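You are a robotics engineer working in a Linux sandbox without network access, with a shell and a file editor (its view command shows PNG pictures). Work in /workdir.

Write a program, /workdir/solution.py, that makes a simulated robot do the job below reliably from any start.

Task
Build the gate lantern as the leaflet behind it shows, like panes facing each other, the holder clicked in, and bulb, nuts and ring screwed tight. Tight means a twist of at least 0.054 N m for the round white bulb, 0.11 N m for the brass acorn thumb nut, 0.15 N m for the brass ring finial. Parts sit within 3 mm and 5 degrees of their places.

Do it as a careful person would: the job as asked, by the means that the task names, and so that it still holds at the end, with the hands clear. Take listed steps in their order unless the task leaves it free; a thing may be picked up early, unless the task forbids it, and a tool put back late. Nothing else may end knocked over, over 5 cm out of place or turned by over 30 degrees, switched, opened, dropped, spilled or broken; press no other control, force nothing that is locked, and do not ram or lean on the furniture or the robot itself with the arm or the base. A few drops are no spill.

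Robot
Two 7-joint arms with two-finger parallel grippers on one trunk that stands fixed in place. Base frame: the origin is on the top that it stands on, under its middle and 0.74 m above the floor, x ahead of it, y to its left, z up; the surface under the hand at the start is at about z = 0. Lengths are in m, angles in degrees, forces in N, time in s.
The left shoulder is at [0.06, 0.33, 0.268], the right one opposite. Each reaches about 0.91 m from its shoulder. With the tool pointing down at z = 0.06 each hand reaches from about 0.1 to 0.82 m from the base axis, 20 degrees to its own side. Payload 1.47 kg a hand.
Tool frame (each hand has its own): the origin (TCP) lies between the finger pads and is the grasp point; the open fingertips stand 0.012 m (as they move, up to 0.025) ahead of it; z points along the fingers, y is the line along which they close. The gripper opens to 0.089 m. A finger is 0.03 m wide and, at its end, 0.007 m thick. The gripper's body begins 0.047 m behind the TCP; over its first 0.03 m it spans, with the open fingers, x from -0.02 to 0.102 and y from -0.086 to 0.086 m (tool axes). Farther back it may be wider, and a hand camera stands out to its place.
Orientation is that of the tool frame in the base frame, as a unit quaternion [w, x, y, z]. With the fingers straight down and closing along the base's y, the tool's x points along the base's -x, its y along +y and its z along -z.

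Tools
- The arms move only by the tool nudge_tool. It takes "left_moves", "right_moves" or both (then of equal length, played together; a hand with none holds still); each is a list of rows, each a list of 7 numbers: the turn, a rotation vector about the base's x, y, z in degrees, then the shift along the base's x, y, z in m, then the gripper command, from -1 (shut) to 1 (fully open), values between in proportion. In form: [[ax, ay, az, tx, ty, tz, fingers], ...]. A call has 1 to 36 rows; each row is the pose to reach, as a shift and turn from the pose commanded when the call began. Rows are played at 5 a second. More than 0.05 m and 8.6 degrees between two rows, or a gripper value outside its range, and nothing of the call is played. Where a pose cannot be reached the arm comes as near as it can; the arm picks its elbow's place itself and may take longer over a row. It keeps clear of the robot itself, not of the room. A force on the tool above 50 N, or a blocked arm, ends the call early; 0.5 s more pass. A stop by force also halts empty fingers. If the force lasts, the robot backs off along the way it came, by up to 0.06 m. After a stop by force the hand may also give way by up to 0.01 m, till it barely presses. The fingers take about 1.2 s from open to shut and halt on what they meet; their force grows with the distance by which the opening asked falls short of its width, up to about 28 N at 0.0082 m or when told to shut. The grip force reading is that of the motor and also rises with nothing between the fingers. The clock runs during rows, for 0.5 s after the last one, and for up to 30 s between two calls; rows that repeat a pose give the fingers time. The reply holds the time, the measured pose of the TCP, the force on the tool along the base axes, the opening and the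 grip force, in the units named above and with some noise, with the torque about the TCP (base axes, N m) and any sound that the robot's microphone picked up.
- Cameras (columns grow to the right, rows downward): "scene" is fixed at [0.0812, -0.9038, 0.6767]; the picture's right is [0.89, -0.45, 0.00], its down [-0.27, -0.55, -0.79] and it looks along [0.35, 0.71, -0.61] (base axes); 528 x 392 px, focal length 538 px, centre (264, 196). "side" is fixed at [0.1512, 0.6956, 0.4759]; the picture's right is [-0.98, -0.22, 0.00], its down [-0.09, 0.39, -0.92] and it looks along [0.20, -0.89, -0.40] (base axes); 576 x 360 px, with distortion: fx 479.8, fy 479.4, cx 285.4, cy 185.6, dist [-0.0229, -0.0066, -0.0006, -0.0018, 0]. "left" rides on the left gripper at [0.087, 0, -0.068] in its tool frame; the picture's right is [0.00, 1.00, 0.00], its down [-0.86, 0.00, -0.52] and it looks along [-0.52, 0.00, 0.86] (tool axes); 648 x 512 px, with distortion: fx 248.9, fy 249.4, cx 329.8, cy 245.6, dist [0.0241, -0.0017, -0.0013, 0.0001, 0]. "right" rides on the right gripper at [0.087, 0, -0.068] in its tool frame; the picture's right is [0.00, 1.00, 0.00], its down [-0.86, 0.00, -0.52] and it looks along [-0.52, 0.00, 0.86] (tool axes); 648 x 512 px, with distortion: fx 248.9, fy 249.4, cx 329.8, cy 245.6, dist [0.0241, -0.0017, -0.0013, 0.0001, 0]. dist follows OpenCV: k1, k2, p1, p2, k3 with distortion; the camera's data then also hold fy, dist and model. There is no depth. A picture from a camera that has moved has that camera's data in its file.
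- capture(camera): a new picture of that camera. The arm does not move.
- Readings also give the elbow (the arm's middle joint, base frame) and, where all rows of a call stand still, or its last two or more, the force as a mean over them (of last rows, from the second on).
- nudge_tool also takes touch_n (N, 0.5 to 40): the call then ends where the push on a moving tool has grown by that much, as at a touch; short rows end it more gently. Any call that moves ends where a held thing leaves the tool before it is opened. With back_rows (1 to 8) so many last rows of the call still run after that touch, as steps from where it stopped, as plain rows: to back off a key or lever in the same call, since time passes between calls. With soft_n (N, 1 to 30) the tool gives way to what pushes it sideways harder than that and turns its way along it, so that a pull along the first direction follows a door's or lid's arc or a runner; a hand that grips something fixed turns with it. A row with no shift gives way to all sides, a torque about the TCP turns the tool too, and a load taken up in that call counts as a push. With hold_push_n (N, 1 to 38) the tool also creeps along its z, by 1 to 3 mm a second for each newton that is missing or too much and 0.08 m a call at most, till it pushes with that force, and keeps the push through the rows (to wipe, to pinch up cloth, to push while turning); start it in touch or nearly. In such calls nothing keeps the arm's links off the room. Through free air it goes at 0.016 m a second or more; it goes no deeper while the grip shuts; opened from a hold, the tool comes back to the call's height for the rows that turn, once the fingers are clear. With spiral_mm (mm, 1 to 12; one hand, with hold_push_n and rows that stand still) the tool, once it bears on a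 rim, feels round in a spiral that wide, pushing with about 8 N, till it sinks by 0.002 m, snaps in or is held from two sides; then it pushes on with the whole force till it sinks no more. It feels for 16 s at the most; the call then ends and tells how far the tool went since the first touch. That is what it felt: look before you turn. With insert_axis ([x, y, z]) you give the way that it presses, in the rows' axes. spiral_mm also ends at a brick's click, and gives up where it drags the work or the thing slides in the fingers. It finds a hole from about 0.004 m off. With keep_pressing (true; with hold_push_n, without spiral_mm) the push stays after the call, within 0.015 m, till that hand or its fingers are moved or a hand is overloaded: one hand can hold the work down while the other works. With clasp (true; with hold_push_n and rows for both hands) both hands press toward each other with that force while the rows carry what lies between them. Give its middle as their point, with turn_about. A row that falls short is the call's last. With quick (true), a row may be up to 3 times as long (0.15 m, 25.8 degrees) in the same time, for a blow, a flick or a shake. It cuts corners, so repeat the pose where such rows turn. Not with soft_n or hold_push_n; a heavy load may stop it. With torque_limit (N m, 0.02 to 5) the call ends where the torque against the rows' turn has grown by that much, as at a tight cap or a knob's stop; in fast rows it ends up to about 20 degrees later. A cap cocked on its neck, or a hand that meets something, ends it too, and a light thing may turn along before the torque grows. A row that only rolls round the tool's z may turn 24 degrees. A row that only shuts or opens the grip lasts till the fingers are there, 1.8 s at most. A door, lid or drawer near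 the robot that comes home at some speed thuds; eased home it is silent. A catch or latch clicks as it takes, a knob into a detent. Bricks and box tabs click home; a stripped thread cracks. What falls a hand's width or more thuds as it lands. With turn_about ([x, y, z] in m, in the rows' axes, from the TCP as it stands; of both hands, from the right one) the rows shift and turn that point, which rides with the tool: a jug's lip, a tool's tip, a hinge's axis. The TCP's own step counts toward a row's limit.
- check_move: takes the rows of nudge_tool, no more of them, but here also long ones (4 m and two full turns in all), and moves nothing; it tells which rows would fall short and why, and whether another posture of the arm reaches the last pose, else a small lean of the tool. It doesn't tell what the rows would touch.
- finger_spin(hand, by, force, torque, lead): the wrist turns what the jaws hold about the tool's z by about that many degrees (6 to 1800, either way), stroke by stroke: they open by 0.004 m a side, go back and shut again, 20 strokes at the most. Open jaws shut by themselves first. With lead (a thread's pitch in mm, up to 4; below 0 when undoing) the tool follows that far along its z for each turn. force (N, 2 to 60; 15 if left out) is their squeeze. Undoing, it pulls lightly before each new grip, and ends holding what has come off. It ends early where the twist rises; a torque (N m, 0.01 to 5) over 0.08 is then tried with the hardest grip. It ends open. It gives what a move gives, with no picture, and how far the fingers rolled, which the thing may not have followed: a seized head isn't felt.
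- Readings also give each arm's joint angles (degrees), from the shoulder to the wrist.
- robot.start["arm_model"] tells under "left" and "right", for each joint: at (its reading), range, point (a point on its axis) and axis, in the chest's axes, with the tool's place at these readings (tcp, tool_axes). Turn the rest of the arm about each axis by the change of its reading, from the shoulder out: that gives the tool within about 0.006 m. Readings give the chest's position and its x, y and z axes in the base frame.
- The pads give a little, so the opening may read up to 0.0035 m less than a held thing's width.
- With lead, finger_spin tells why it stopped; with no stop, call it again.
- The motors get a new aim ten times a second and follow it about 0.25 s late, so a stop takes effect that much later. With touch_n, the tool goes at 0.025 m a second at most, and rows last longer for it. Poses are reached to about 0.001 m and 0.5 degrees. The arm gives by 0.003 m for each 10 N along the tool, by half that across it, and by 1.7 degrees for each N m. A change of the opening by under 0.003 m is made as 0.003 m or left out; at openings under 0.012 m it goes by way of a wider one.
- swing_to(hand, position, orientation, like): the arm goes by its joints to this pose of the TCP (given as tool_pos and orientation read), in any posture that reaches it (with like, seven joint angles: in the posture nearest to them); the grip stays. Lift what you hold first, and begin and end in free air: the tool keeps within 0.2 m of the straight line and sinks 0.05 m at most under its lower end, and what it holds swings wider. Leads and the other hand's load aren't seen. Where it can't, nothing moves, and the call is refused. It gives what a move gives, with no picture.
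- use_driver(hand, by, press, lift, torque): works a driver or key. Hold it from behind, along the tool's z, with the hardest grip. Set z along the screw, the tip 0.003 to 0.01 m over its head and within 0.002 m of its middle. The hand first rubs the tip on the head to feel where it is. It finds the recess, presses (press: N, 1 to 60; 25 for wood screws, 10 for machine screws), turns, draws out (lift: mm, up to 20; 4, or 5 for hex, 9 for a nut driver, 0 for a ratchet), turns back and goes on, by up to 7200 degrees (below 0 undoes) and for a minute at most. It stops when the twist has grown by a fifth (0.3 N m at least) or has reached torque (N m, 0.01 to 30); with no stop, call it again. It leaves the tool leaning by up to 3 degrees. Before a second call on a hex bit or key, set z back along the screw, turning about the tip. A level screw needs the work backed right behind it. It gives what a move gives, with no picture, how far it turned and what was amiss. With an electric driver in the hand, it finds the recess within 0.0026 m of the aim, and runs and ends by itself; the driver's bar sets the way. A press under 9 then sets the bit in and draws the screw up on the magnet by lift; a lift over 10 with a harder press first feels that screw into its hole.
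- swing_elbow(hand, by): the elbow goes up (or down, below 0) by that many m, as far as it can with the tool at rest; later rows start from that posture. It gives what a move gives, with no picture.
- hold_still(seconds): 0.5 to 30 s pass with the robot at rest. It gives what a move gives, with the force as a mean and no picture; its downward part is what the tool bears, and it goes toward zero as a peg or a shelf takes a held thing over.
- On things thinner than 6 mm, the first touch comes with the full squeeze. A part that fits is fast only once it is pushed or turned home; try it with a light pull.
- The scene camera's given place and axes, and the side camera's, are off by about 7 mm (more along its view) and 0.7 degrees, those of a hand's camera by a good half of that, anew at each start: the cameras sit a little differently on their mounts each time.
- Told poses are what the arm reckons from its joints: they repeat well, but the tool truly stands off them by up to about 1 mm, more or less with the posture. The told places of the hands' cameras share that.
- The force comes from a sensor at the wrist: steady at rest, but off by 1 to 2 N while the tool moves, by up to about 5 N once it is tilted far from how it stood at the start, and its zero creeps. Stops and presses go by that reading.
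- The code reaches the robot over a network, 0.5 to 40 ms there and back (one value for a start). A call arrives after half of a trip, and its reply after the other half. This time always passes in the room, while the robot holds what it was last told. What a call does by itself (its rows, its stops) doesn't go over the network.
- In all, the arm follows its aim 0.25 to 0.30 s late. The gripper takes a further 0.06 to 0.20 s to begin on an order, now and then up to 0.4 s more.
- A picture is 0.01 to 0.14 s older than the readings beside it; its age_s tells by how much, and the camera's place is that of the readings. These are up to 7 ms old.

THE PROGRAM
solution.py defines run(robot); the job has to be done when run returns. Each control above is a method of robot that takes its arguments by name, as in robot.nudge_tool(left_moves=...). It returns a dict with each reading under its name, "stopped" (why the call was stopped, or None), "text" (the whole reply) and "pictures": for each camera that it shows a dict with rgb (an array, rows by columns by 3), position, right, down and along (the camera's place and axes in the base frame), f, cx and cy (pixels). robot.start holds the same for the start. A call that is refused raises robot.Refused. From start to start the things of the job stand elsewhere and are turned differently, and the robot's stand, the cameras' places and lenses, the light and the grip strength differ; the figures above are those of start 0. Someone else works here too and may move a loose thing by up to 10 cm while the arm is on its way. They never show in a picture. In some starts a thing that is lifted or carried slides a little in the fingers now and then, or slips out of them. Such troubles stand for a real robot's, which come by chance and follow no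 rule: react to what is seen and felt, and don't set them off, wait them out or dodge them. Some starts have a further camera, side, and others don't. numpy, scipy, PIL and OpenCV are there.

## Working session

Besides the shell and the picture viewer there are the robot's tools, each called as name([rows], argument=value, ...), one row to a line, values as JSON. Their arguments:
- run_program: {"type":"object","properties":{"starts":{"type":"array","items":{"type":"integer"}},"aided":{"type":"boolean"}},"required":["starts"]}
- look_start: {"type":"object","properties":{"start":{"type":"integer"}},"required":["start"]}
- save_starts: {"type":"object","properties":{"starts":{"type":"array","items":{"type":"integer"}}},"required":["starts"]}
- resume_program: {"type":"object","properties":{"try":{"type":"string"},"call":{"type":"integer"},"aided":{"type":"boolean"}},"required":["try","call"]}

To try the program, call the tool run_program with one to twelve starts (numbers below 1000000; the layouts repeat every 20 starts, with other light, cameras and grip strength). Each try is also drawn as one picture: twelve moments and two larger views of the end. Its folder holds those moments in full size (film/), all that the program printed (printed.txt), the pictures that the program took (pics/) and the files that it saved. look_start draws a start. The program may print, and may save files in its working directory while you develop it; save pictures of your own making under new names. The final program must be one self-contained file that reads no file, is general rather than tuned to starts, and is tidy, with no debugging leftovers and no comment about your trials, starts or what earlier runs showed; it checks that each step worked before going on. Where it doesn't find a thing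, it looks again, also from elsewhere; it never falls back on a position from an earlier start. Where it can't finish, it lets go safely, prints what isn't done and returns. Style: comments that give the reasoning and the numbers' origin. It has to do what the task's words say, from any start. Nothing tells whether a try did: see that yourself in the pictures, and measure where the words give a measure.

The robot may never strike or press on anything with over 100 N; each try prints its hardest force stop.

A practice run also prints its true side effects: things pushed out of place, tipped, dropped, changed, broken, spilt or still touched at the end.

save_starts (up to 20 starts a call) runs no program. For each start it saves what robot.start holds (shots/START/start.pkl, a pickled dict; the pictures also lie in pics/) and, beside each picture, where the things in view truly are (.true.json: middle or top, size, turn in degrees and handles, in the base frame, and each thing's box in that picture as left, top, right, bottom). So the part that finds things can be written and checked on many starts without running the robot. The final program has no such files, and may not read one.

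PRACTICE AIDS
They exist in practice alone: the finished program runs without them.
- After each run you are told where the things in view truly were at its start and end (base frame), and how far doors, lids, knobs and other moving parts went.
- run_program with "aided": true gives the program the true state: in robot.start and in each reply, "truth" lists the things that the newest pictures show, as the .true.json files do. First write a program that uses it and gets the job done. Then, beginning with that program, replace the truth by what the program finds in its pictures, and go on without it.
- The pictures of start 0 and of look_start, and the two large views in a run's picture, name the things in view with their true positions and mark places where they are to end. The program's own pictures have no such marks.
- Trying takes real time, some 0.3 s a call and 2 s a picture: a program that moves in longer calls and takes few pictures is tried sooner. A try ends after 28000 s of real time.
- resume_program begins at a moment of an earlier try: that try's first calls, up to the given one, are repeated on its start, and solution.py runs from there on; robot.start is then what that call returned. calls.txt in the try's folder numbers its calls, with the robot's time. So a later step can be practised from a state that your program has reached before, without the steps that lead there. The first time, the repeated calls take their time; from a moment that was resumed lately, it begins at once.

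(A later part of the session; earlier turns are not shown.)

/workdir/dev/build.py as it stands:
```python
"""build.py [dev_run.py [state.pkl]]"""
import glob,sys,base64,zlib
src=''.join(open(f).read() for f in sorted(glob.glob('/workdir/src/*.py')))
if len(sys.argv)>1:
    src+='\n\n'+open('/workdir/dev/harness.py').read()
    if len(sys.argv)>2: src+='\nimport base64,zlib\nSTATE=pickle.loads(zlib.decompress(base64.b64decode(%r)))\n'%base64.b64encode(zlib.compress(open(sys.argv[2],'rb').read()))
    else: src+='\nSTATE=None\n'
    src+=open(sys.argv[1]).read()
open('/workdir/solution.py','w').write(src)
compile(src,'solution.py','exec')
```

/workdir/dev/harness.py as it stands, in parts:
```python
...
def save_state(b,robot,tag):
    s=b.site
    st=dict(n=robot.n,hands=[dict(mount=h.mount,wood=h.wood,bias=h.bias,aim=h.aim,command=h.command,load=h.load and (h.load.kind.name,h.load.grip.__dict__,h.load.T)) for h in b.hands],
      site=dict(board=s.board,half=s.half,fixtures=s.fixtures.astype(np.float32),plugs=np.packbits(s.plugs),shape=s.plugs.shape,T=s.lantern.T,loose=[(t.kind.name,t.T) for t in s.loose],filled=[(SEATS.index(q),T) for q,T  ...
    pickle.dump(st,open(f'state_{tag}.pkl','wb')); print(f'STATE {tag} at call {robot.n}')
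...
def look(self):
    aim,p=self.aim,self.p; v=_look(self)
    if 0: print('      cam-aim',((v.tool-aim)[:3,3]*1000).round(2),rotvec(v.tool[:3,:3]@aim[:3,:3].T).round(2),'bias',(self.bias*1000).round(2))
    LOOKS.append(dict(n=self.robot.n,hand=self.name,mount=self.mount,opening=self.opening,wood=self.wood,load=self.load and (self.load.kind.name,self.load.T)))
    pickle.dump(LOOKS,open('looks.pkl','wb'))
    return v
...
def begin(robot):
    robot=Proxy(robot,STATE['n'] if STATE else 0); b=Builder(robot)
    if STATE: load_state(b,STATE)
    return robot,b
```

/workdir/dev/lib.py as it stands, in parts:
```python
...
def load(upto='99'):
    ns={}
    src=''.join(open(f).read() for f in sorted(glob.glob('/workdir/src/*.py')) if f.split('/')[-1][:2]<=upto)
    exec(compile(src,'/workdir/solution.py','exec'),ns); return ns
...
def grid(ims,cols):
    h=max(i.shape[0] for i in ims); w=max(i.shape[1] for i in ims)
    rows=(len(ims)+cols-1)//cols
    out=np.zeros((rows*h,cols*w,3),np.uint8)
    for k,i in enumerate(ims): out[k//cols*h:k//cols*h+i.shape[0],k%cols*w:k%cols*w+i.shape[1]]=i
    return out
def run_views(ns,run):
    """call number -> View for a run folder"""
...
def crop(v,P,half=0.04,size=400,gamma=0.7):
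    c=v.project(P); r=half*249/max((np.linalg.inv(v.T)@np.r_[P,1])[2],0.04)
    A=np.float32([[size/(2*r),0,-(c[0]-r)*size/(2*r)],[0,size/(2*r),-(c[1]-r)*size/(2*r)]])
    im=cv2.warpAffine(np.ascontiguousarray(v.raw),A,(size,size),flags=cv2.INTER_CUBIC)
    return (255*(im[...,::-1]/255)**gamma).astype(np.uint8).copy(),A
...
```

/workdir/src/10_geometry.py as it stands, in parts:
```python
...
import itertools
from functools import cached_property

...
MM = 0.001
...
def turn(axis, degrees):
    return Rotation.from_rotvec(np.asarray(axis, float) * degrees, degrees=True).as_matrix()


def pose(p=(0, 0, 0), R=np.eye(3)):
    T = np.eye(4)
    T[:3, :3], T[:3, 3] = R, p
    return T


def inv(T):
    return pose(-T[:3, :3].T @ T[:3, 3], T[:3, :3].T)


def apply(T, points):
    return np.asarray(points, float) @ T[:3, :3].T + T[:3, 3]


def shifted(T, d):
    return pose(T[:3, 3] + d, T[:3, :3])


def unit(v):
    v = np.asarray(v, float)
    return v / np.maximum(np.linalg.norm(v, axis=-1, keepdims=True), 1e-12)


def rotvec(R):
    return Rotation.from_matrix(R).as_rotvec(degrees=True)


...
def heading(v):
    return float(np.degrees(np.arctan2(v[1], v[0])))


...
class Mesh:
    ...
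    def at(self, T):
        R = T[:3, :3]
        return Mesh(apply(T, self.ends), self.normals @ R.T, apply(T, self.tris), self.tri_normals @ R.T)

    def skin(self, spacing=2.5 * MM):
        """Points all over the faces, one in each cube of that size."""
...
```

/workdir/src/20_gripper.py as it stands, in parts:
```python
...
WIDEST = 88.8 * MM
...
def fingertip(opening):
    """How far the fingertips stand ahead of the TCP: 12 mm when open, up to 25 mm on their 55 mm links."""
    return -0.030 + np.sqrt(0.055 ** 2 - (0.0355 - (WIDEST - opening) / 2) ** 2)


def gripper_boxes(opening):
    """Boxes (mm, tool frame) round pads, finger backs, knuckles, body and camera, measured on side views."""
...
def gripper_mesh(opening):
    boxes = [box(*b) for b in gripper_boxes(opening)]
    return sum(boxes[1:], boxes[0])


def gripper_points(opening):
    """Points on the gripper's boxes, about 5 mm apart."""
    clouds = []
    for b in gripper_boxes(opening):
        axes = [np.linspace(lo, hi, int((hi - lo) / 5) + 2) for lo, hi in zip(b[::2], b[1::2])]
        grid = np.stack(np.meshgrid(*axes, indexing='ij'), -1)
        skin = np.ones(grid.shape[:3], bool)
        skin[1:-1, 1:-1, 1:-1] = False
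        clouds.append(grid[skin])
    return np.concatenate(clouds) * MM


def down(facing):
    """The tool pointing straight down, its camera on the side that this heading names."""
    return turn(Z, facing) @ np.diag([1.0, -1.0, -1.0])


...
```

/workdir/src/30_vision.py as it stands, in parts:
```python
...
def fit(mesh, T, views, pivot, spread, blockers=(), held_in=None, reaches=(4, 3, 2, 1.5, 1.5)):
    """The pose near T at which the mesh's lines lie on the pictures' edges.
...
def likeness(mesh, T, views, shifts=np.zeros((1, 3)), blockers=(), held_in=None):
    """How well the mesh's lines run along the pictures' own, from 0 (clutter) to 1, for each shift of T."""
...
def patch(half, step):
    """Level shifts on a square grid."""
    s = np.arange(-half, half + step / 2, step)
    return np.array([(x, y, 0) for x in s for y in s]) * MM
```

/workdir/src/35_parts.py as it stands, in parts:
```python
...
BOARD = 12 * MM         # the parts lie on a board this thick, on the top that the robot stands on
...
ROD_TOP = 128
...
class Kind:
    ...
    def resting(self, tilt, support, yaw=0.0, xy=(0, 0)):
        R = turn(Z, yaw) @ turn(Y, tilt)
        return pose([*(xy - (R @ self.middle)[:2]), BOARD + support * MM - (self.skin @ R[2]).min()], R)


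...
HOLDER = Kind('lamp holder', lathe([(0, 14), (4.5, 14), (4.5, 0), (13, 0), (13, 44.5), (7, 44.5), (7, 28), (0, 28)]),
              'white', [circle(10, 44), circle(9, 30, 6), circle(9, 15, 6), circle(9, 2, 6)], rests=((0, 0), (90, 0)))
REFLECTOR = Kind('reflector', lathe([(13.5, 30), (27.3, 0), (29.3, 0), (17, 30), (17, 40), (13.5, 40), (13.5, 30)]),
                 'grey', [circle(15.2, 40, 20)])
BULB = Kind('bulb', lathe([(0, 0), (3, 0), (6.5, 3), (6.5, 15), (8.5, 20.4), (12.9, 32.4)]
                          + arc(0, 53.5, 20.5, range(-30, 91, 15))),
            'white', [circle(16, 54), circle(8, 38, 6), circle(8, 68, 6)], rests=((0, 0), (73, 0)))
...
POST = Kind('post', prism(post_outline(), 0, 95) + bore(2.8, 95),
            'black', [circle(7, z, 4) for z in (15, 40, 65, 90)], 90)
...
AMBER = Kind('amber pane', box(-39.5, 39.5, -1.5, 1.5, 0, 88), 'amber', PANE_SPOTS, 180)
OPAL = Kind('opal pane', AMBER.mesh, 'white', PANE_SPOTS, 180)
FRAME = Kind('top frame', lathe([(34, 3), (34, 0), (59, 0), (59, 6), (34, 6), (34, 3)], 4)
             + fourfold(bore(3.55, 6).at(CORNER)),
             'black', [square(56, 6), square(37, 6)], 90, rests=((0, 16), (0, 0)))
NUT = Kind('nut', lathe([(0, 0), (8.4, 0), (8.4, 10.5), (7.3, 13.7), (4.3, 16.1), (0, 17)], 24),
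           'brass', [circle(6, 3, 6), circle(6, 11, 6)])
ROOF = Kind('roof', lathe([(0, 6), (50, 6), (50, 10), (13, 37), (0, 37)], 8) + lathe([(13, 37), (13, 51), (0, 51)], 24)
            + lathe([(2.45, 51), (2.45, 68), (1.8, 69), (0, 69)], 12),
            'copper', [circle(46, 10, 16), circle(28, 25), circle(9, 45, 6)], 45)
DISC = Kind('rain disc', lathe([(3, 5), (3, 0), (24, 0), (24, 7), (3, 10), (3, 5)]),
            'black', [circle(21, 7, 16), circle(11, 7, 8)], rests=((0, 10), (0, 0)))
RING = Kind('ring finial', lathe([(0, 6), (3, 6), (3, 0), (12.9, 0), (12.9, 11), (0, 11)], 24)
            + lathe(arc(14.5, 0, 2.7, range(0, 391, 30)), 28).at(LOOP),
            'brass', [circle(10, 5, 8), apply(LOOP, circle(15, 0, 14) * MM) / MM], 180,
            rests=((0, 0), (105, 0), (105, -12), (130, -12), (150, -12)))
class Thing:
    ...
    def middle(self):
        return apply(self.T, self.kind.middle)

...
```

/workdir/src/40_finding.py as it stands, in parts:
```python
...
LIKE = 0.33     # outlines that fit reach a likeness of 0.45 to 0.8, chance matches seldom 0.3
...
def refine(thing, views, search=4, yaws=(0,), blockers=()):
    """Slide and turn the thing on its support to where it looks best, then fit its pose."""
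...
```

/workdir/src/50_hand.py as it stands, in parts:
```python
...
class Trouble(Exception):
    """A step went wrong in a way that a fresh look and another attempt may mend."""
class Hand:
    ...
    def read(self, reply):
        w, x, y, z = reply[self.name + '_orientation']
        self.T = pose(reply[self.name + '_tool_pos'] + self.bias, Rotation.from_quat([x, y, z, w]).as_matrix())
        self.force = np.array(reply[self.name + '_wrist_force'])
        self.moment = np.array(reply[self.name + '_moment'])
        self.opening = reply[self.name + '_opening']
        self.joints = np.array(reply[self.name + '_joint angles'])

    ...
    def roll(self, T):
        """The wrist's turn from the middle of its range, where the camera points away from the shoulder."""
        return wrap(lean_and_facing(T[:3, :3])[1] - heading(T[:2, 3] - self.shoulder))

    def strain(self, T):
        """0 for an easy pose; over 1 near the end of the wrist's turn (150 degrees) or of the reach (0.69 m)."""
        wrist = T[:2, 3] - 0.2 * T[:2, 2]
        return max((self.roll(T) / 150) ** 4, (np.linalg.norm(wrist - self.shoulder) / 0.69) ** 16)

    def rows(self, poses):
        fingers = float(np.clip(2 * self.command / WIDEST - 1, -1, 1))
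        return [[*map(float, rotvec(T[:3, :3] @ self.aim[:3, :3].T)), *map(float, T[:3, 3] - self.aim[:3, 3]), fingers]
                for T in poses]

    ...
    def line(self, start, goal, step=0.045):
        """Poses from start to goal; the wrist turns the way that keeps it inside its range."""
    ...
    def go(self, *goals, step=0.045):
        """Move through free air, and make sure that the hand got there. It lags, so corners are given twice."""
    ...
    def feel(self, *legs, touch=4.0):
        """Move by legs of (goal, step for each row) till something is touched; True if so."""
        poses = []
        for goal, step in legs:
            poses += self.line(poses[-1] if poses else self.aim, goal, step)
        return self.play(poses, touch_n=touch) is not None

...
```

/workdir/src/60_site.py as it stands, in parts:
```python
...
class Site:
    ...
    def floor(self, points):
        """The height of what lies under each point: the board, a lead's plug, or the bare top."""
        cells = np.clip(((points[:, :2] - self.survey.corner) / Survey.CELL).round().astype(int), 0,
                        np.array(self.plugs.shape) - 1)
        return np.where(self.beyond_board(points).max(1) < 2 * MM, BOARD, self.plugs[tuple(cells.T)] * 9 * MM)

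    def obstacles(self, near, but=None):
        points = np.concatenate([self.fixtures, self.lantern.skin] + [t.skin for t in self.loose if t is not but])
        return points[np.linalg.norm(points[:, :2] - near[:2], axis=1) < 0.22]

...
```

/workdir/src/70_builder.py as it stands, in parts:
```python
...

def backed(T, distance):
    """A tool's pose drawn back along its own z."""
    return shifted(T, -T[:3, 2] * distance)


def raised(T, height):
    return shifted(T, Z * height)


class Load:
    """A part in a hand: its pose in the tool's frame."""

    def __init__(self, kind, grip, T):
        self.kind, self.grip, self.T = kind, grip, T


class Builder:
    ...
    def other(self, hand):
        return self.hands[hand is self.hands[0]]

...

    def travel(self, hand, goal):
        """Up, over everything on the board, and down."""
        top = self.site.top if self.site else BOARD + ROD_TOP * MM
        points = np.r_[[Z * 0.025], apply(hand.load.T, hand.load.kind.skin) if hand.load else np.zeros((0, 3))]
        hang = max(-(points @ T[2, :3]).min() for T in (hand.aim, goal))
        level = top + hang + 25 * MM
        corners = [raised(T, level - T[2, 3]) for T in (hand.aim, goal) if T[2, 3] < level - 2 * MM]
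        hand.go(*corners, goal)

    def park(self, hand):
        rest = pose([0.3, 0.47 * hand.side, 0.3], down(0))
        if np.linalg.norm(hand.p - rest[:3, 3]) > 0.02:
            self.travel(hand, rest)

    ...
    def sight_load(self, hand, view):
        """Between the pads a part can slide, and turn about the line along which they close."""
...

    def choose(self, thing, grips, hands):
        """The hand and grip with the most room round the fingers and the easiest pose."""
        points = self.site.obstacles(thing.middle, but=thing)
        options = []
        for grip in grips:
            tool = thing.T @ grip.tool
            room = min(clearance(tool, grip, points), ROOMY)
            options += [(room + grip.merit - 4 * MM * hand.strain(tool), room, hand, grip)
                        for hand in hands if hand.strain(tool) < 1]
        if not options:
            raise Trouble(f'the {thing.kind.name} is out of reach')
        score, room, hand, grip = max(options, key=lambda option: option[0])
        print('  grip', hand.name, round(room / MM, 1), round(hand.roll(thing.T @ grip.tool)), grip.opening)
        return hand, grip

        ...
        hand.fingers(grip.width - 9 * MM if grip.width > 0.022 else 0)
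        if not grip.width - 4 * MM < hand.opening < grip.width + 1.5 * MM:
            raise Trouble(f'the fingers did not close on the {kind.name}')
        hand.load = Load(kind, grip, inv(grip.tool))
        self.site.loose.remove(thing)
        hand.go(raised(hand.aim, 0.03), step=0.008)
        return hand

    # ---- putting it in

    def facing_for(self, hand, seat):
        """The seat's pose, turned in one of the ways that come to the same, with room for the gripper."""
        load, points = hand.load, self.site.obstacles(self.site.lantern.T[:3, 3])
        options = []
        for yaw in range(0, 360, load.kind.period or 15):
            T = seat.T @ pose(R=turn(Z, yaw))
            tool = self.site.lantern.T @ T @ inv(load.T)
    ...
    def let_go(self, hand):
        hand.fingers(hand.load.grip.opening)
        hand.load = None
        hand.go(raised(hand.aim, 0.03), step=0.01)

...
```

View /workdir/runs/018_start9/film.png

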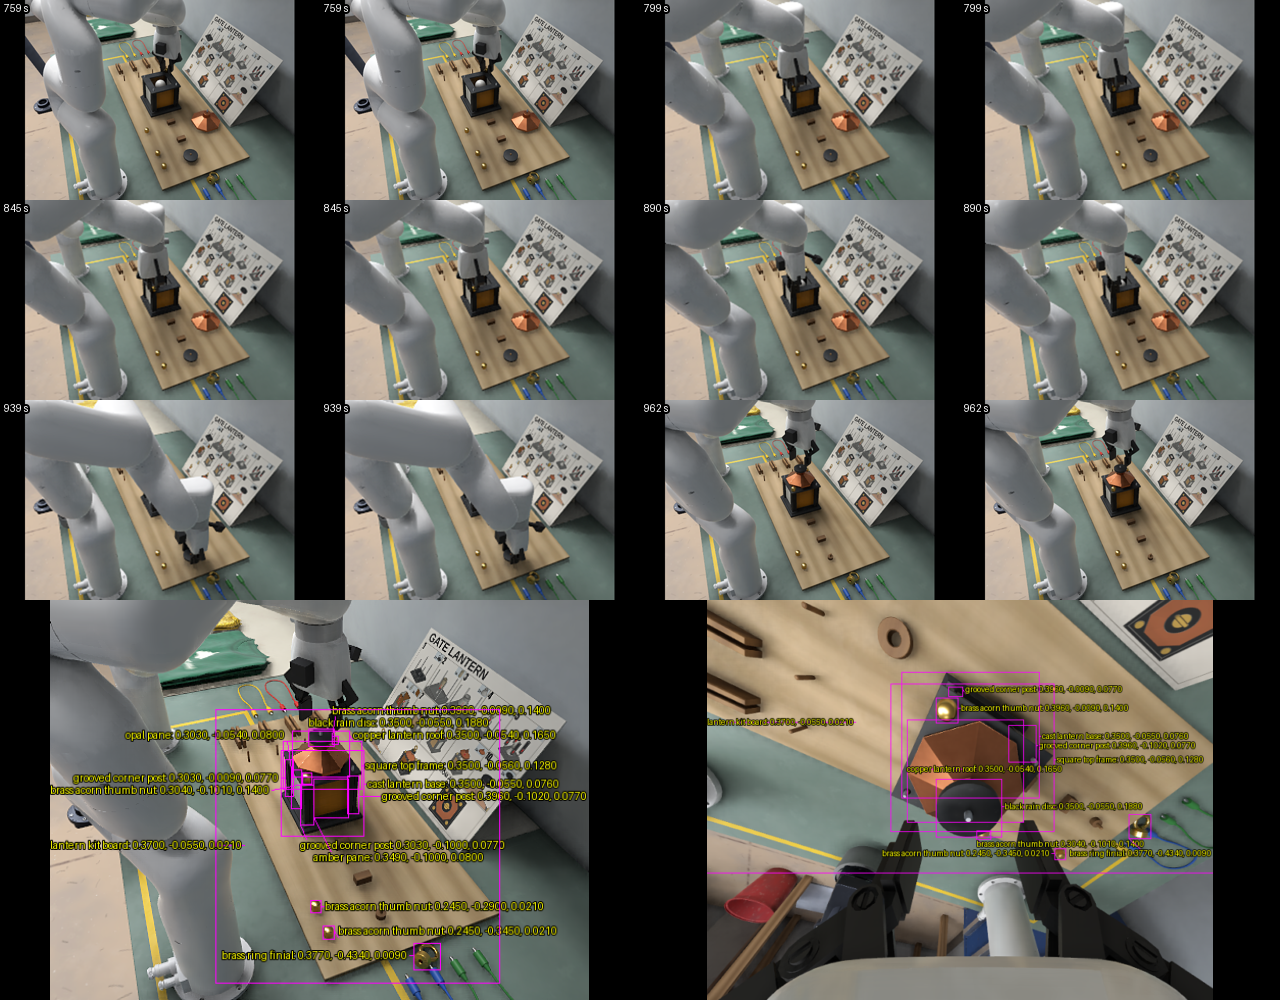

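```bash
cd /workdir; grep -n -A200 'STATE 14_over' runs/018_start9/printed.txt | sed -n '1,8p;44,100p' | cut -c1-200 | grep -v '^[0-9]*-   \[.*nudge r 3  p' ; python3 -c "
import pickle
d=pickle.load(open('shots/9/start.pkl','rb'))
print(d.keys()); m=d['arm_model']['right']; print({k:v for k,v in m.items() if k in ('at','range')})"; grep -h 'check' runs/00[2-5]*/printed.txt | head -5 | cut -c1-400
```

```text
20:STATE 14_over at call 305
21-   [306] t=779.2 nudge r 15 {'touch_n': 3} p=[303.1, -100.5, 163.2] F=[0.5, 0.6, 0.4] Mz=0.01 w=16.7/24.5 stopped in row 11: TOUCH
22-AT [-0.1  0.4  5.4] 138.9 -133.1 [-0.12  0.05  0.01] [0.5 0.6 0.4]
23-   [307] t=787.8 nudge r 36 {'torque_limit': 0.09} p=[303.9, -101.5, 162.6] F=[-2.0, -1.2, 5.4] Mz=0.02 w=16.7/24.8 
24-AT [ 0.7 -0.6  4.8] -140.8 128.9 [-0.15  0.13  0.02] [-2.  -1.2  5.4]
25-   [308] t=791.7 nudge r 14  p=[302.9, -101.1, 162.4] F=[0.4, 0.8, 0.2] Mz=0.0 w=24.9/0.1 
26-   [309] capture right
27-   [310] t=792.5 nudge r 1  p=[302.8, -101.2, 163.8] F=[0.3, 0.4, 0.2] Mz=0.0 w=24.9/0.0 
63-   [336] t=850.6 nudge r 1  p=[303.3, -100.6, 160.8] F=[0.3, 1.9, 0.2] Mz=-0.01 w=16.7/25.0 
64-AT [0.2 0.6 2.7] 139.6 -133.4 [-0.03  0.07 -0.01] [0.3 1.9 0.2]
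65-   [337] t=856.0 nudge r 24 {'torque_limit': 0.09} p=[303.6, -101.0, 160.2] F=[0.8, 0.7, 0.3] Mz=0.02 w=16.7/25.2 
66-AT [0.5 0.2 2.1] -140.2 128.7 [-0.08  0.1   0.02] [0.8 0.7 0.3]
67-   [338] t=859.5 nudge r 14  p=[303.3, -100.9, 160.4] F=[0.5, 0.6, 0.4] Mz=-0.01 w=24.9/0.1 
68-   [339] capture right
69-   [340] t=860.3 nudge r 1  p=[303.1, -100.9, 160.2] F=[0.5, 0.6, 0.4] Mz=-0.01 w=24.9/0.0 
70-   [341] t=861.4 nudge r 1  p=[303.1, -100.6, 159.9] F=[0.5, 1.6, 0.5] Mz=-0.01 w=16.7/25.4 
71-AT [-0.2  0.4  1.8] 139.8 -133.3 [-0.06  0.09 -0.01] [0.5 1.6 0.5]
72-   [342] t=866.0 nudge r 24 {'torque_limit': 0.09} p=[303.6, -100.7, 159.6] F=[0.3, 1.0, 0.6] Mz=-0.06 w=16.7/25.0 stopped in row 17: the torque grew by the amount asked; the commanded pose is now 
73-AT [0.3 0.3 1.5] -50.6 45.2 [-0.05  0.09 -0.06] [0.3 1.  0.6]
75-AT [0.3 0.3 1.5] -50.6 45.1 [-0.09  0.07 -0.04] [0.1 0.6 0.7]
76-   [344] t=868.2 nudge r 1  p=[303.6, -100.7, 159.5] F=[0.4, 0.5, 0.4] Mz=-0.01 w=24.9/0.1 
77-   [345] t=870.2 nudge r 7  p=[303.6, -100.7, 159.3] F=[0.4, 0.7, 0.4] Mz=0.0 w=24.9/0.1 
78-   [346] t=871.3 nudge r 1  p=[303.6, -100.8, 159.2] F=[0.8, 0.4, 0.3] Mz=-0.01 w=16.7/24.7 
80-AT [0.3 0.2 1.1] -0.3 -2.1 [-0.12  0.03 -0.01] [0.4 0.3 0.4]
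82-AT [0.4 0.3 1.1] -3.1 0.6 [-0.1   0.09  0.01] [0.9 0.7 0.2]
84-AT [0.4 0.3 1.1] -6.3 3.6 [-0.15  0.06  0.03] [0.7 0.8 0.1]
86-AT [0.4 0.3 1.1] -9.3 6.4 [-0.07  0.02  0.03] [-0.3  0.6  0.7]
88-AT [0.4 0.3 1.1] -12.4 9.2 [-0.15  0.07  0.07] [0.5 0.7 0.4]
90-AT [0.4 0.3 1.1] -15.1 11.9 [-0.1   0.05  0.03] [ 0.5 -0.2  0.6]
92-AT [0.3 0.3 1.1] -18.3 14.8 [-0.1   0.05  0.03] [0.2 0.6 0.5]
94-AT [0.4 0.3 1.1] -21.3 17.7 [-0.11  0.08  0.08] [0.4 1.  0.2]
96-AT [0.4 0.3 1.1] -24.3 20.5 [-0.05  0.07  0.05] [0.3 0.3 0.6]
98-AT [0.4 0.4 1.1] -27.5 23.4 [-0.09  0.03  0.05] [0.2 0.1 0.6]
100-AT [0.4 0.4 1. ] -30.3 26.0 [-0.07  0.06  0.03] [0.  0.6 0.7]
102-AT [0.4 0.4 1. ] -33.4 28.9 [-0.05  0.1   0.02] [0.6 0.6 0.4]
104-AT [0.2 0.3 1. ] -36.5 31.8 [-0.05  0.03  0.04] [1.5 2.9 0.2]
106-AT [0.2 0.4 1. ] -39.4 34.7 [-0.06  0.07  0.04] [0.3 1.2 0.5]
108-AT [0.2 0.4 1. ] -42.1 37.2 [0.   0.06 0.03] [0.5 0.6 0.3]
109-   [362] t=889.8 nudge r 1  p=[303.5, -100.6, 159.1] F=[0.2, 0.3, 0.2] Mz=0.01 w=24.9/0.1 
110-AT [0.2 0.4 1. ] -42.4 37.4 [-0.04  0.04  0.01] [0.2 0.3 0.2]
111-   [363] t=890.6 nudge r 1  p=[302.9, -101.1, 189.4] F=[0.7, 0.4, -0.1] Mz=0.0 w=24.9/0.1 
112-   [364] capture right
113-STATE 14_done at call 364
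114-  grip right 6.0 -16 0.038000000000000006
115-   [365] t=893.2 nudge r 10  p=[472.6, -220.7, 112.4] F=[0.2, 0.9, 0.5] Mz=0.0 w=57.6/0.0 
116-   [366] capture right
117-  seen [2.1 0.5 0. ] 0.5 0.42
119-   [368] t=896.7 nudge r 9 {'touch_n': 4.0} p=[472.0, -219.4, 70.3] F=[0.4, 0.5, 0.4] Mz=0.0 w=37.6/0.0 
dict_keys(['stopped', 'text', 'time', 'left_tool_pos', 'left_orientation', 'left_wrist_force', 'left_moment', 'left_opening', 'left_grasp_force', 'left_joint angles', 'left_elbow', 'right_tool_pos', 'right_orientation', 'right_wrist_force', 'right_moment', 'right_opening', 'right_grasp_force', 'right_joint angles', 'right_elbow', 'chest position', 'chest axes', 'pictures', 'arm_model'])
{'at': [37.28, -11.64, 1.47, 110.91, 0.32, 80.66, -141.3], 'range': [[-175.0, 175.0], [-116.0, 118.0], [-175.0, 175.0], [-3.0, 181.0], [-175.0, 175.0], [-95.0, 178.0], [-175.0, 175.0]]}
```

```bash
cd /workdir; cat > src/45_grips.py <<'EOF'


# ---------------------------------------------------------------- where to take hold

ROOMY = 6 * MM      # more clearance than this makes no grip better

# The fingertips' height over the foot, the width held, the facings that come to the same, and the shift to the side.
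ROUND, SQUARE = range(0, 360, 15), (0, 90, 180, 270)
HOLDS = {HOLDER: (27, 26, ROUND, 0), REFLECTOR: (30, 34, ROUND, 0), BULB: (45, 41, ROUND, 0), POST: (72, 18, SQUARE, 0),
         AMBER: (68, 3, (0, 180), 0), OPAL: (68, 3, (0, 180), 0), FRAME: (1.2, 25, SQUARE, 46.5),
         NUT: (2.5, 17, ROUND, 0), ROOF: (43.5, 26, ROUND, 0), DISC: (1.5, 48, ROUND, 0), RING: (21, 5.4, (90, 270), 0)}


class Grip:
    """A hold on a part: the tool's pose in the part's frame, the width between the pads, and how wide they come."""

    def __init__(self, tool, width, play=10 * MM, merit=0.0):
        self.tool, self.width, self.merit = tool, width, merit
        self.opening = min(max(width + play, 14 * MM), WIDEST)      # under 12 mm the fingers go by way of wider


def clearance(tool, grip, points):
    """The least distance from the points to the room that the gripper sweeps as it comes along its z and shuts."""
    p = (apply(inv(tool), points) / MM).astype(np.float32)
    p[:, 1] = np.abs(p[:, 1])
    p = p[(p[:, 0] > -70) & (p[:, 0] < 120) & (p[:, 1] < 105) & (p[:, 2] < 38)]
    both = np.array([gripper_boxes(grip.opening), gripper_boxes(grip.width)], np.float32)
    least = 12.0
    for low, high in zip(both[..., ::2].min(0), both[..., 1::2].max(0)):
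        near = p[p[:, 2] < high[2] + least]
        if high[1] > 0 and len(near):
            gap = np.maximum(np.maximum(low * [1, 1, 0] - [0, 0, 1e3] - near, near - high), 0)
            least = min(least, np.sqrt((gap * gap).sum(1).min()))
    return least * MM


def room_between(one, other):
    """The clearance of two hands on one part, whichever of them comes or goes."""
    return min(clearance(a.tool, a, apply(b.tool, gripper_points(b.width))) for a, b in ((one, other), (other, one)))


def fitting_grips(kind):
    """Holds with the tool along the part's axis, as it is to be put in."""
    tip, width, facings, aside = HOLDS[kind]
    for facing, side, play in itertools.product(facings, {aside, -aside}, (12, 7)):
        place = down(facing)[:, 1] * side * MM + Z * (tip * MM + fingertip(width * MM))
        yield Grip(pose(place, down(facing)), width * MM, play * MM, (play - 12) * 0.3 * MM)


def passing_grips(thing):
    """Holds from above on a part that does not stand, for passing it to the other hand. The pads close across its
    axis and must meet it along a line, or it would swivel between them."""
    kind = thing.kind
    for flip, lean in itertools.product((0, 180), (0, -15, 15, -30, 30)):
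        R = thing.T[:3, :3].T @ down(heading(thing.T[:3, 2]) + flip) @ turn(Y, lean)
        for height, depth in itertools.product(np.arange(-9 * MM, kind.height / 2, 3 * MM), (4, 7, 10)):
            tip = pose(Z * height + R[:, 2] * depth * MM, R)
            x, y, ahead = apply(inv(tip), kind.skin).T / MM
            between = (np.abs(x) < 16.5) & (ahead < 1.5)
            half = np.abs(y[between]).max(initial=0)
            met = kind.skin[(np.abs(x) < 14.5) & (ahead < -2) & (np.abs(y) > half - 0.5), 2]
            if len(met) and np.ptp(met) > 6 * MM:
                merit = 0.2 * min(np.ptp(met), 20 * MM) + 0.2 * min(depth, 7) * MM - 0.04 * abs(lean) * MM
                for play in (12, 7):
                    yield Grip(backed(tip, fingertip(2 * half * MM)), 2 * half * MM, play * MM, merit + (play - 12) * 0.3 * MM)
EOF
python3 - <<'EOF'
import re
s=open('/workdir/src/10_geometry.py').read()
s=s.replace('''def unit(v):''','''def raised(T, height):
    return shifted(T, Z * height)


def backed(T, distance):
    """A tool's pose drawn back along its own z."""
    return shifted(T, -T[:3, 2] * distance)


def unit(v):''')
s=s.replace("from functools import cached_property","from functools import cached_property, lru_cache")
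open('/workdir/src/10_geometry.py','w').write(s)
s=open('/workdir/src/20_gripper.py').read()
s=s.replace("def gripper_points(opening):","@lru_cache(maxsize=32)\ndef gripper_points(opening):")
open('/workdir/src/20_gripper.py','w').write(s)
s=open('/workdir/src/70_builder.py').read()
a=s.index("def backed"); b=s.index("class Load")
s=s[:a]+s[b:]
a=s.index("    def travel"); b=s.index("    def park")
s=s[:a]+'''    def travel(self, hand, goal):
        """Back along the tool, over everything on the board, and in along the tool."""
        top = self.site.top if self.site else BOARD + ROD_TOP * MM
        points = gripper_points(0.03)
        if hand.load:
            points = np.r_[points, apply(hand.load.T, hand.load.kind.skin)]
        level = top + max(-(points @ T[2, :3]).min() for T in (hand.aim, goal)) + 25 * MM
        hand.go(*[backed(T, (T[2, 3] - level) / T[2, 2]) if T[2, 2] < -0.8 else raised(T, level - T[2, 3])
                  for T in (hand.aim, goal) if T[2, 3] < level - 2 * MM], goal)

'''+s[b:]
a=s.index("    def choose"); b=s.index("    # ---- putting it in")
s=s[:a]+'''    def choose(self, thing):
        """The hand and grip with the most room round the fingers and the easiest pose. The hand on the part's side
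        of the lantern has the first choice."""
        points = self.site.obstacles(thing.middle, but=thing)
        grips = list(fitting_grips(thing.kind) if thing.upright else passing_grips(thing))
        own = self.hands[int(thing.middle[1] > self.site.lantern.T[1, 3])]
        options = []
        for grip in grips:
            tool = thing.T @ grip.tool
            fingers = apply(tool, gripper_points(grip.width))
            if (fingers[:, 2] - self.site.floor(fingers)).min() > 1 * MM:
                room = min(clearance(tool, grip, points), ROOMY)
                options += [(room + grip.merit - 4 * MM * hand.strain(tool) + 3 * MM * (hand is own), room, hand, grip)
                            for hand in self.hands if hand.strain(tool) < 1 and room > 0]
        for score, room, hand, grip in sorted(options, key=lambda option: -option[0]):
            if thing.upright or self.second_grip(thing.kind, grip)[0] > 3 * MM:
                print('  grip', hand.name, round(room / MM, 1), round(hand.roll(thing.T @ grip.tool)), grip.opening, (grip.tool[:3, 3] / MM).round(1), grip.tool[:3, 2].round(2), grip.tool[:3, 0].round(2))
                return hand, grip
        raise Trouble(f'there is no way to take hold of the {thing.kind.name}')

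    def second_grip(self, kind, first):
        """The clearance and the hold for the hand that takes a part over; its pads cross those of the first."""
        crossing = [grip for grip in fitting_grips(kind) if abs(grip.tool[:3, 1] @ first.tool[:3, 1]) < 0.13]
        return max(((min(room_between(first, grip), ROOMY) + grip.merit, grip) for grip in crossing),
                   key=lambda option: option[0], default=(0, None))

    def pick(self, thing):
        kind = thing.kind
        hand, grip = self.choose(thing)
        self.park(self.other(hand))
        over = fingertip(grip.opening) - apply(inv(grip.tool), kind.skin)[:, 2].min() + 12 * MM
        hover, points = backed(thing.T @ grip.tool, over), self.site.obstacles(thing.middle, but=thing)
        wider = Grip(grip.tool, grip.opening, min(0.02, max(0.06 - grip.opening, 0)))
        hand.command = (wider if clearance(hover, wider, points) > 4 * MM else grip).opening
        self.travel(hand, hover)
        seen = refine(thing, [hand.look()], 5, (-4, -2, 0, 2, 4) if kind.period or not thing.upright else (0,))
        print('  seen', ((seen.T - thing.T)[:3, 3] / MM).round(1), rotvec(seen.T[:3, :3] @ thing.T[:3, :3].T).round(1), round(seen.merit, 2))
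        if seen.merit < LIKE:
            raise Trouble(f'the {kind.name} is not where it was')
        thing.T = seen.T
        goal = thing.T @ grip.tool
        hand.command = grip.opening
        hand.go(backed(goal, over), backed(goal, over))
        if hand.feel((goal, 5 * MM)):
            raise Trouble(f'the fingers met something by the {kind.name}')
        self.close_on(hand, kind, grip)
        self.site.loose.remove(thing)
        hand.go(raised(hand.aim, 0.03), step=0.008)
        return hand

    def close_on(self, hand, kind, grip):
        hand.fingers(grip.width - 9 * MM if grip.width > 0.022 else 0)
        if not grip.width - 4 * MM < hand.opening < grip.width + 1.5 * MM:
            raise Trouble(f'the fingers did not close on the {kind.name}')
        hand.load = Load(kind, grip, inv(grip.tool))

    def hand_over(self, giver):
        """The two tools meet in an upright V, each from its own side."""
        taker, load = self.other(giver), giver.load
        kind = load.kind
        ways = load.grip.tool[:3, 2], -Z
        across, under = unit(ways[0] - ways[1]), unit(ways[0] + ways[1])
        R = np.array([-giver.side * Y, -Z, giver.side * X]).T @ np.array([across, under, np.cross(across, under)])
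        place = pose([0.36, 0, self.site.top + 0.11], R)
        self.travel(giver, place @ load.grip.tool)
        print(giver.joints, giver.roll(giver.T))
        giver.look()
        options = [grip for grip in fitting_grips(kind) if abs(grip.tool[:3, 1] @ load.grip.tool[:3, 1]) < 0.13]
        grip = max(options, key=lambda grip: min(room_between(load.grip, grip), ROOMY) + grip.merit - 4 * MM * taker.strain(place @ grip.tool))
        over = fingertip(grip.opening) - apply(inv(grip.tool), kind.skin)[:, 2].min() + 12 * MM
        taker.command = min(grip.opening + 0.02, 0.06)
        taker.go(backed(place @ grip.tool, over + 0.08), backed(place @ grip.tool, over))
        print(taker.joints, taker.roll(taker.T))
        view, fingers = taker.look(), [gripper_mesh(giver.opening).at(giver.T)]
        T, shifts = giver.T @ load.T, patch(4, 1) @ place[:3, :3].T
        T = shifted(T, shifts[likeness(kind.mesh, T, [view], shifts, fingers).argmax()])
        T = fit(kind.mesh, T, [view], giver.T @ pose(Z * 0.015), (1.5, 1.5, 1.5, 0.5, 5, 0.5), fingers)
        print('  offered', ((T - giver.T @ load.T)[:3, 3] / MM).round(1), rotvec(giver.T[:3, :3].T @ T[:3, :3] @ load.T[:3, :3].T).round(1), likeness(kind.mesh, T, [view], blockers=fingers))
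        taker.command = grip.opening
        taker.go(backed(T @ grip.tool, over), backed(T @ grip.tool, over))
        if taker.feel((T @ grip.tool, 5 * MM)):
            raise Trouble(f'the fingers met something by the {kind.name}')
        self.close_on(taker, kind, grip)
        giver.load = None
        giver.fingers(load.grip.opening)
        giver.go(backed(giver.aim, 0.03), step=0.01)
        giver.go(backed(giver.aim, 0.07))
        self.park(giver)
        return taker

'''+s[b:]
open('/workdir/src/70_builder.py','w').write(s)
EOF
cat > dev/r2.py <<'EOF'
def run(robot):
    robot,b=begin(robot); R,L=b.hands
    for kind,k in ((ROOF,0),(HOLDER,1)):
        thing=[t for t in b.site.loose if t.kind is kind][0]; hand=b.pick(thing); o=b.other(hand); home=hand.aim; s=hand.side
        hand.look()
        for fac in (90,0):
            T=pose([0.36,0.04*s,0.3],turn(X,-75*s)@down(fac*s))
            if fac==90:
                robot.check_move(**{hand.name+'_moves':hand.rows(hand.line(hand.aim,T)[::3]+[T])})
            b.travel(hand,T); print(hand.joints,hand.roll(hand.T))
            o.command=WIDEST
            for lean,y,z in ((45,0.11,0.33),(70,0.14,0.33)):
                try: o.go(pose([0.36,-y*s,z],turn(X,lean*s)@down(-90*s))); print(o.joints,o.roll(o.T))
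                except Trouble as e: print(e)
                o.look(); print('HOLDER',repr(hand.T@hand.load.T).replace('\n',''))
            b.park(o)
        b.travel(hand,home); hand.feel((raised(home,-0.033),0.003),touch=3); b.let_go(hand); b.site.loose.append(thing)
    hand=b.pick([t for t in b.site.loose if t.kind is RING][0]); hand.look(); save_state(b,robot,'ring')
    hand=b.hand_over(hand); hand.look()
    b.travel(hand,pose([0.35,0.1,0.3],down(0))); b.sight_load(hand,hand.look())
EOF
python3 dev/build.py dev/r2.py runs/008_start9/state_bearings.pkl
cat > dev/g2.py <<'EOF'
from lib import *
import time
ns=load(); globals().update(ns)
exec(open('harness.py').read(),ns)
class Rb:
    start=pickle.load(open('../shots/9/start.pkl','rb')); Refused=Exception
b=Builder(Rb); ns['load_state'](b,pickle.load(open('../runs/008_start9/state_bearings.pkl','rb')))
ring=[t for t in b.site.loose if t.kind is RING][0]; print(ring.T.round(3))
t=time.time(); b.choose(ring); print(time.time()-t)
for kind,tilt,sup,xy in ((RING,105,0,(0.3,-0.42)),(HOLDER,90,0,(0.22,0.06)),(BULB,73,0,(0.43,0.05))):
  for yaw in range(0,360,45):
    th=Thing(kind,kind.resting(tilt,sup,yaw,xy)); old=b.site.loose; b.site.loose=[t for t in old if t.kind not in (kind,DISC)]
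    print(kind.name,yaw,end='')
    try: b.choose(th)
    except Trouble as e: print(e)
    b.site.loose=old
EOF
cd dev; python3 g2.py
```

```text
[[-0.239 -0.445  0.863  0.357]
 [-0.059  0.894  0.445 -0.444]
 [-0.969  0.055 -0.24   0.014]
 [ 0.     0.     0.     1.   ]]
  grip right 6.0 49 0.037840617534262995 [-20.2   1.2  -8. ] [ 0.97 -0.06  0.24] [-0.24  0.01  0.97]
0.09830212593078613
ring finial 0  grip right 6.0 22 0.03855372389522736 [-17.2   0.   -4.6] [0.97 0.   0.26] [-0.26  0.    0.97]
ring finial 45  grip right 6.0 70 0.03855372389522736 [-17.2   0.   -4.6] [0.97 0.   0.26] [-0.26 -0.    0.97]
ring finial 90  grip right 6.0 -65 0.03768940165758758 [-17.2   0.   -7.6] [0.97 0.   0.26] [ 0.26  0.   -0.97]
ring finial 135  grip right 6.0 -22 0.03768940165758759 [-17.2   0.   -7.6] [0.97 0.   0.26] [ 0.26  0.   -0.97]
ring finial 180  grip right 6.0 19 0.03768940165758758 [-17.2   0.   -7.6] [0.97 0.   0.26] [ 0.26  0.   -0.97]
ring finial 225  grip right 6.0 61 0.03768940165758758 [-17.2   0.   -7.6] [0.97 0.   0.26] [ 0.26 -0.   -0.97]
ring finial 270  grip right 6.0 -74 0.03855372389522736 [-17.2   0.   -4.6] [0.97 0.   0.26] [-0.26  0.    0.97]
ring finial 315  grip right 6.0 -27 0.03855372389522735 [-17.2   0.   -4.6] [0.97 0.   0.26] [-0.26 -0.    0.97]
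lamp holder 0  grip left 6.0 62 0.03793732590747175 [-17.8   0.    6. ] [ 1.  0. -0.] [0. 0. 1.]
lamp holder 45  grip left 6.0 -73 0.037937325907471744 [-17.8   0.    6. ] [ 1.  0. -0.] [-0.  0. -1.]
lamp holder 90  grip left 6.0 -29 0.03793732590747175 [-17.8   0.    6. ] [ 1.  0. -0.] [-0.  0. -1.]
lamp holder 135  grip right 6.0 69 0.03793732590747176 [-17.8   0.    6. ] [ 1.  0. -0.] [0. 0. 1.]
lamp holder 180  grip left 6.0 57 0.03793732590747175 [-17.8   0.    6. ] [ 1.  0. -0.] [-0.  0. -1.]
lamp holder 225  grip left 6.0 -79 0.03793732590747175 [-17.8   0.    6. ] [ 1.  0. -0.] [0. 0. 1.]
lamp holder 270  grip left 6.0 -32 0.03793732590747175 [-17.8   0.    6. ] [ 1.  0. -0.] [0. 0. 1.]
lamp holder 315  grip left 6.0 15 0.03793732590747175 [-17.8   0.    6. ] [ 1.  0. -0.] [ 0. -0.  1.]
bulb 0there is no way to take hold of the bulb
bulb 45there is no way to take hold of the bulb
bulb 90there is no way to take hold of the bulb
bulb 135  grip left 4.1 -7 0.019968662953735877 [-20.    0.    6.1] [ 0.96  0.   -0.29] [-0.29  0.   -0.96]
bulb 180  grip left 6.0 35 0.024968662953735878 [-20.    0.    6.1] [ 0.96  0.   -0.29] [-0.29  0.   -0.96]
bulb 225there is no way to take hold of the bulb
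bulb 270there is no way to take hold of the bulb
bulb 315there is no way to take hold of the bulb
```

```bash
cd /workdir; python3 - <<'EOF'
s=open('/workdir/src/45_grips.py').read()
s=s.replace("merit = 0.2 * min(np.ptp(met), 20 * MM) + 0.2 * min(depth, 7) * MM - 0.04 * abs(lean) * MM",
"merit = 0.2 * min(np.ptp(met), 20 * MM) + (0.2 * min(depth, 7) - 0.04 * abs(lean) + flip / 60) * MM")
open('/workdir/src/45_grips.py','w').write(s)
EOF
python3 dev/build.py dev/r2.py runs/008_start9/state_bearings.pkl
```

```text
(no output)
```

resume_program(try="008_start9", call=38)

```text
start 9: the program crashed; ended at 127 s after 28 calls; force stops 0; side effects: none; picture: runs/019_start9/film.png
truly, at the start (base frame, m): silver cone reflector middle [0.347, 0.06, 0.032], turned -76.0 degrees; grooved corner post middle [0.255, 0.155, 0.06], turned -90.0 degrees; amber pane middle [0.255, 0.245, 0.056], turned -90.0 degrees; grooved corner post middle [0.325, 0.155, 0.06], turned -90.0 degrees; opal pane middle [0.325, 0.245, 0.056], turned -90.0 degrees; grooved corner post middle [0.395, 0.155, 0.06], turned -90.0 degrees; amber pane middle [0.395, 0.245, 0.056], turned -90.0 degrees; grooved corner post middle [0.465, 0.155, 0.06], turned -90.0 degrees; opal pane middle [0.465, 0.245, 0.056], turned -90.0 degrees; square top frame middle [0.345, -0.22, 0.031], turned -90.0 degrees; copper lantern roof middle [0.47, -0.22, 0.047], turned -90.0 degrees; black rain disc middle [0.34, -0.345, 0.027], turned -90.0 degrees; ivory lamp holder middle [0.255, 0.07, 0.035], turned -90.0 degrees; round white bulb middle [0.415, 0.075, 0.049], turned -90.0 degrees; brass acorn thumb nut middle [0.245, -0.18, 0.021], turned -90.0 degrees; brass acorn thumb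 nut middle [0.245, -0.235, 0.021], turned -90.0 degrees
truly, at the end (base frame, m): silver cone reflector middle [0.347, 0.06, 0.032], turned -76.0 degrees; grooved corner post middle [0.255, 0.155, 0.06], turned -90.0 degrees; amber pane middle [0.255, 0.245, 0.056], turned -90.0 degrees; grooved corner post middle [0.325, 0.155, 0.06], turned -90.0 degrees; opal pane middle [0.325, 0.245, 0.056], turned -90.0 degrees; grooved corner post middle [0.395, 0.155, 0.06], turned -90.0 degrees; amber pane middle [0.395, 0.245, 0.056], turned -90.0 degrees; grooved corner post middle [0.465, 0.155, 0.06], turned -90.0 degrees; opal pane middle [0.465, 0.245, 0.056], turned -90.0 degrees; square top frame middle [0.345, -0.22, 0.031], turned -90.0 degrees; copper lantern roof middle [0.47, -0.221, 0.047], turned -90.0 degrees; black rain disc middle [0.34, -0.345, 0.027], turned -90.0 degrees; ivory lamp holder middle [0.283, 0.089, 0.035], turned -90.0 degrees; round white bulb middle [0.415, 0.075, 0.049], turned -90.0 degrees; brass acorn thumb nut middle [0.245, -0.18, 0.021], turned -90.0 degrees; brass acorn thumb nut middle [0.245, -0.235, 0.021], turned -90.0 degrees
, -0.1] Mz=0.01 w=88.9/0.0 
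   [54] t=102.1 nudge r 12  p=[360.3, -39.9, 300.2] F=[-0.6, 1.1, -0.7] Mz=-0.1 w=25.5/20.2 
[ -2.  -24.6  14.7 151.8  89.5  75.8 -35.5] -44.18133190440511
   [55] t=106.1 nudge l 17  p=[359.8, 111.1, 329.9] F=[-0.3, 0.4, -0.2] Mz=0.02 w=88.9/0.1 
[ 43.6 -38.5 -23.8 143.8  31.6  57.5  98.4] 126.38025575602046
   [56] capture left
HOLDER array([[ 0.99997999,  0.00524136,  0.00354092,  0.3597091 ],       [ 0.00206854,  0.25804309, -0.96613119,  0.02615778],       [-0.00597755,  0.96611919,  0.25802709,  0.2825325 ],       [ 0.        ,  0.        ,  0.        ,  1.        ]])
   [57] t=107.4 nudge l 4  p=[359.7, 141.6, 330.1] F=[0.0, -0.4, 0.4] Mz=-0.02 w=88.9/0.0 
[ 49.2 -46.6 -44.3 152.4  46.5  56.8  76.8] 122.31736921306316
   [58] capture left
HOLDER array([[ 0.99997999,  0.00524136,  0.00354092,  0.3596091 ],       [ 0.00206854,  0.25804309, -0.96613119,  0.02615778],       [-0.00597755,  0.96611919,  0.25802709,  0.2825325 ],       [ 0.        ,  0.        ,  0.        ,  1.        ]])
   [59] t=112.0 nudge l 20  p=[299.2, 472.1, 300.8] F=[0.5, 0.3, 0.3] Mz=0.0 w=88.9/0.0 
   [60] t=115.5 nudge r 15  p=[471.2, -219.7, 105.4] F=[0.2, 0.4, -1.2] Mz=0.01 w=25.5/19.8 
   [61] t=118.4 nudge r 11 {'touch_n': 3} p=[471.0, -220.5, 75.1] F=[0.0, 0.1, -1.5] Mz=0.0 w=25.5/20.4 stopped in row 11: TOUCH
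   [62] t=119.5 nudge r 1  p=[471.2, -220.5, 75.2] F=[-0.2, 0.2, 0.3] Mz=0.0 w=38.1/0.0 
   [63] t=120.7 nudge r 3  p=[470.5, -219.8, 105.1] F=[0.1, 0.3, 0.0] Mz=0.01 w=38.1/0.0 
  grip left 6.0 8 0.038000000000000006 [ 0.   0.  51.8] [ 0.  0. -1.] [ 0.71 -0.71  0.  ]
   [64] t=123.7 nudge r 11  p=[299.7, -469.8, 300.3] F=[0.3, 0.1, 0.1] Mz=0.01 w=38.1/0.0 
   [65] t=127.0 nudge l 14  p=[254.8, 72.2, 93.6] F=[0.6, 0.3, 0.8] Mz=0.0 w=58.1/0.0 
   [66] capture left
  seen [-2.9  5.3 -0. ] [-0.  0. -0.] 0.1
Traceback (most recent call last):
  File "solution.py", line 1231, in run
    thing=[t for t in b.site.loose if t.kind is kind][0]; hand=b.pick(thing); o=b.other(hand); home=hand.aim; s=hand.side
                                                               ~~~~~~^^^^^^^
  File "solution.py", line 1053, in pick
    raise Trouble(f'the {kind.name} is not where it was')
<run_path>.Trouble: the lamp holder is not where it was
```

```bash
cd /workdir; head -32 runs/019_start9/printed.txt | cut -c1-420; cd dev; cat > t15.py <<'EOF'
from lib import *
ns=load(); globals().update(ns)
V=run_views(ns,'019_start9'); print(V.keys())
P=np.array([0.36,0.02,0.285])
ims=[crop(V[n],P,0.075,500)[0] for n in list(V) if V[n].hand=='left'][:4]
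cv2.imwrite('../v/a.png',grid(ims,2))
EOF
python3 t15.py
```

```text
  grip right 6.0 -3 0.038000000000000006 [ 0.   0.  68.3] [ 0.  0. -1.] [1. 0. 0.]
   [39] t=73.5 nudge l 12  p=[300.5, 470.5, 301.6] F=[0.0, 0.2, 0.0] Mz=0.0 w=88.9/0.0 
   [40] t=76.5 nudge r 11  p=[469.2, -219.5, 110.9] F=[-0.1, -0.2, 0.2] Mz=0.0 w=58.1/0.0 
   [41] capture right
  seen [0.8 0.1 0. ] [-0.   0.  -3.7] 0.34
   [42] t=77.7 nudge r 3  p=[471.4, -220.7, 111.1] F=[0.0, 0.2, 0.2] Mz=0.01 w=38.1/0.0 
   [43] t=79.8 nudge r 8 {'touch_n': 4.0} p=[471.5, -220.5, 74.0] F=[-0.2, 0.0, 0.2] Mz=0.01 w=38.1/0.0 
   [44] t=80.9 nudge r 1  p=[471.6, -220.4, 75.2] F=[0.1, 0.7, 1.8] Mz=-0.04 w=25.5/20.5 
   [45] t=82.3 nudge r 4  p=[471.6, -220.2, 104.7] F=[0.0, 0.1, -1.6] Mz=-0.01 w=25.5/20.3 
   [46] capture right
   [47] check every row is in reach
   [48] t=88.2 nudge r 27  p=[360.1, -40.4, 300.2] F=[-0.5, 1.0, -1.1] Mz=-0.1 w=25.5/20.5 
[ -1.9 -24.6  14.4 152.   89.6  76.   54.2] -134.21117162368967
   [49] t=93.0 nudge l 17  p=[360.1, 111.2, 331.6] F=[-0.1, 0.2, 0.0] Mz=0.0 w=88.9/0.0 
[ 45.2 -38.9 -25.1 143.6  30.6  57.4  99.1] 125.95221269059277
   [50] capture left
HOLDER array([[-1.98260028e-03,  9.99998001e-01,  2.57817981e-04,         3.60133493e-01],       [-2.55755437e-01, -2.57817981e-04, -9.66741481e-01,         2.55994884e-02],       [-9.66739482e-01, -1.98260028e-03,  2.55755437e-01,         2.82487758e-01],       [ 0.00000000e+00,  0.00000000e+00,  0.00000000e+00,         1.00000000e+00]])
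   [51] t=94.3 nudge l 4  p=[359.7, 141.8, 329.8] F=[0.1, 0.2, 0.5] Mz=0.0 w=88.9/0.1 
[ 51.7 -48.7 -46.5 152.9  44.6  55.   77.8] 122.2773509500891
   [52] capture left
HOLDER array([[-0.0017262 ,  0.99999599,  0.00224286,  0.35999782],       [-0.25600666,  0.0017262 , -0.96667348,  0.02559484],       [-0.96667348, -0.00224286,  0.25600266,  0.28247086],       [ 0.        ,  0.        ,  0.        ,  1.        ]])
   [53] t=99.1 nudge l 21  p=[299.0, 471.9, 300.2] F=[0.4, 0.2, -0.1] Mz=0.01 w=88.9/0.0 
   [54] t=102.1 nudge r 12  p=[360.3, -39.9, 300.2] F=[-0.6, 1.1, -0.7] Mz=-0.1 w=25.5/20.2 
[ -2.  -24.6  14.7 151.8  89.5  75.8 -35.5] -44.18133190440511
   [55] t=106.1 nudge l 17  p=[359.8, 111.1, 329.9] F=[-0.3, 0.4, -0.2] Mz=0.02 w=88.9/0.1 
[ 43.6 -38.5 -23.8 143.8  31.6  57.5  98.4] 126.38025575602046
   [56] capture left
HOLDER array([[ 0.99997999,  0.00524136,  0.00354092,  0.3597091 ],       [ 0.00206854,  0.25804309, -0.96613119,  0.02615778],       [-0.00597755,  0.96611919,  0.25802709,  0.2825325 ],       [ 0.        ,  0.        ,  0.        ,  1.        ]])
   [57] t=107.4 nudge l 4  p=[359.7, 141.6, 330.1] F=[0.0, -0.4, 0.4] Mz=-0.02 w=88.9/0.0 
[ 49.2 -46.6 -44.3 152.4  46.5  56.8  76.8] 122.31736921306316
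   [58] capture left
HOLDER array([[ 0.99997999,  0.00524136,  0.00354092,  0.3596091 ],       [ 0.00206854,  0.25804309, -0.96613119,  0.02615778],       [-0.00597755,  0.96611919,  0.25802709,  0.2825325 ],       [ 0.        ,  0.        ,  0.        ,  1.        ]])
dict_keys([41, 46, 50, 52, 56, 58, 66])
```

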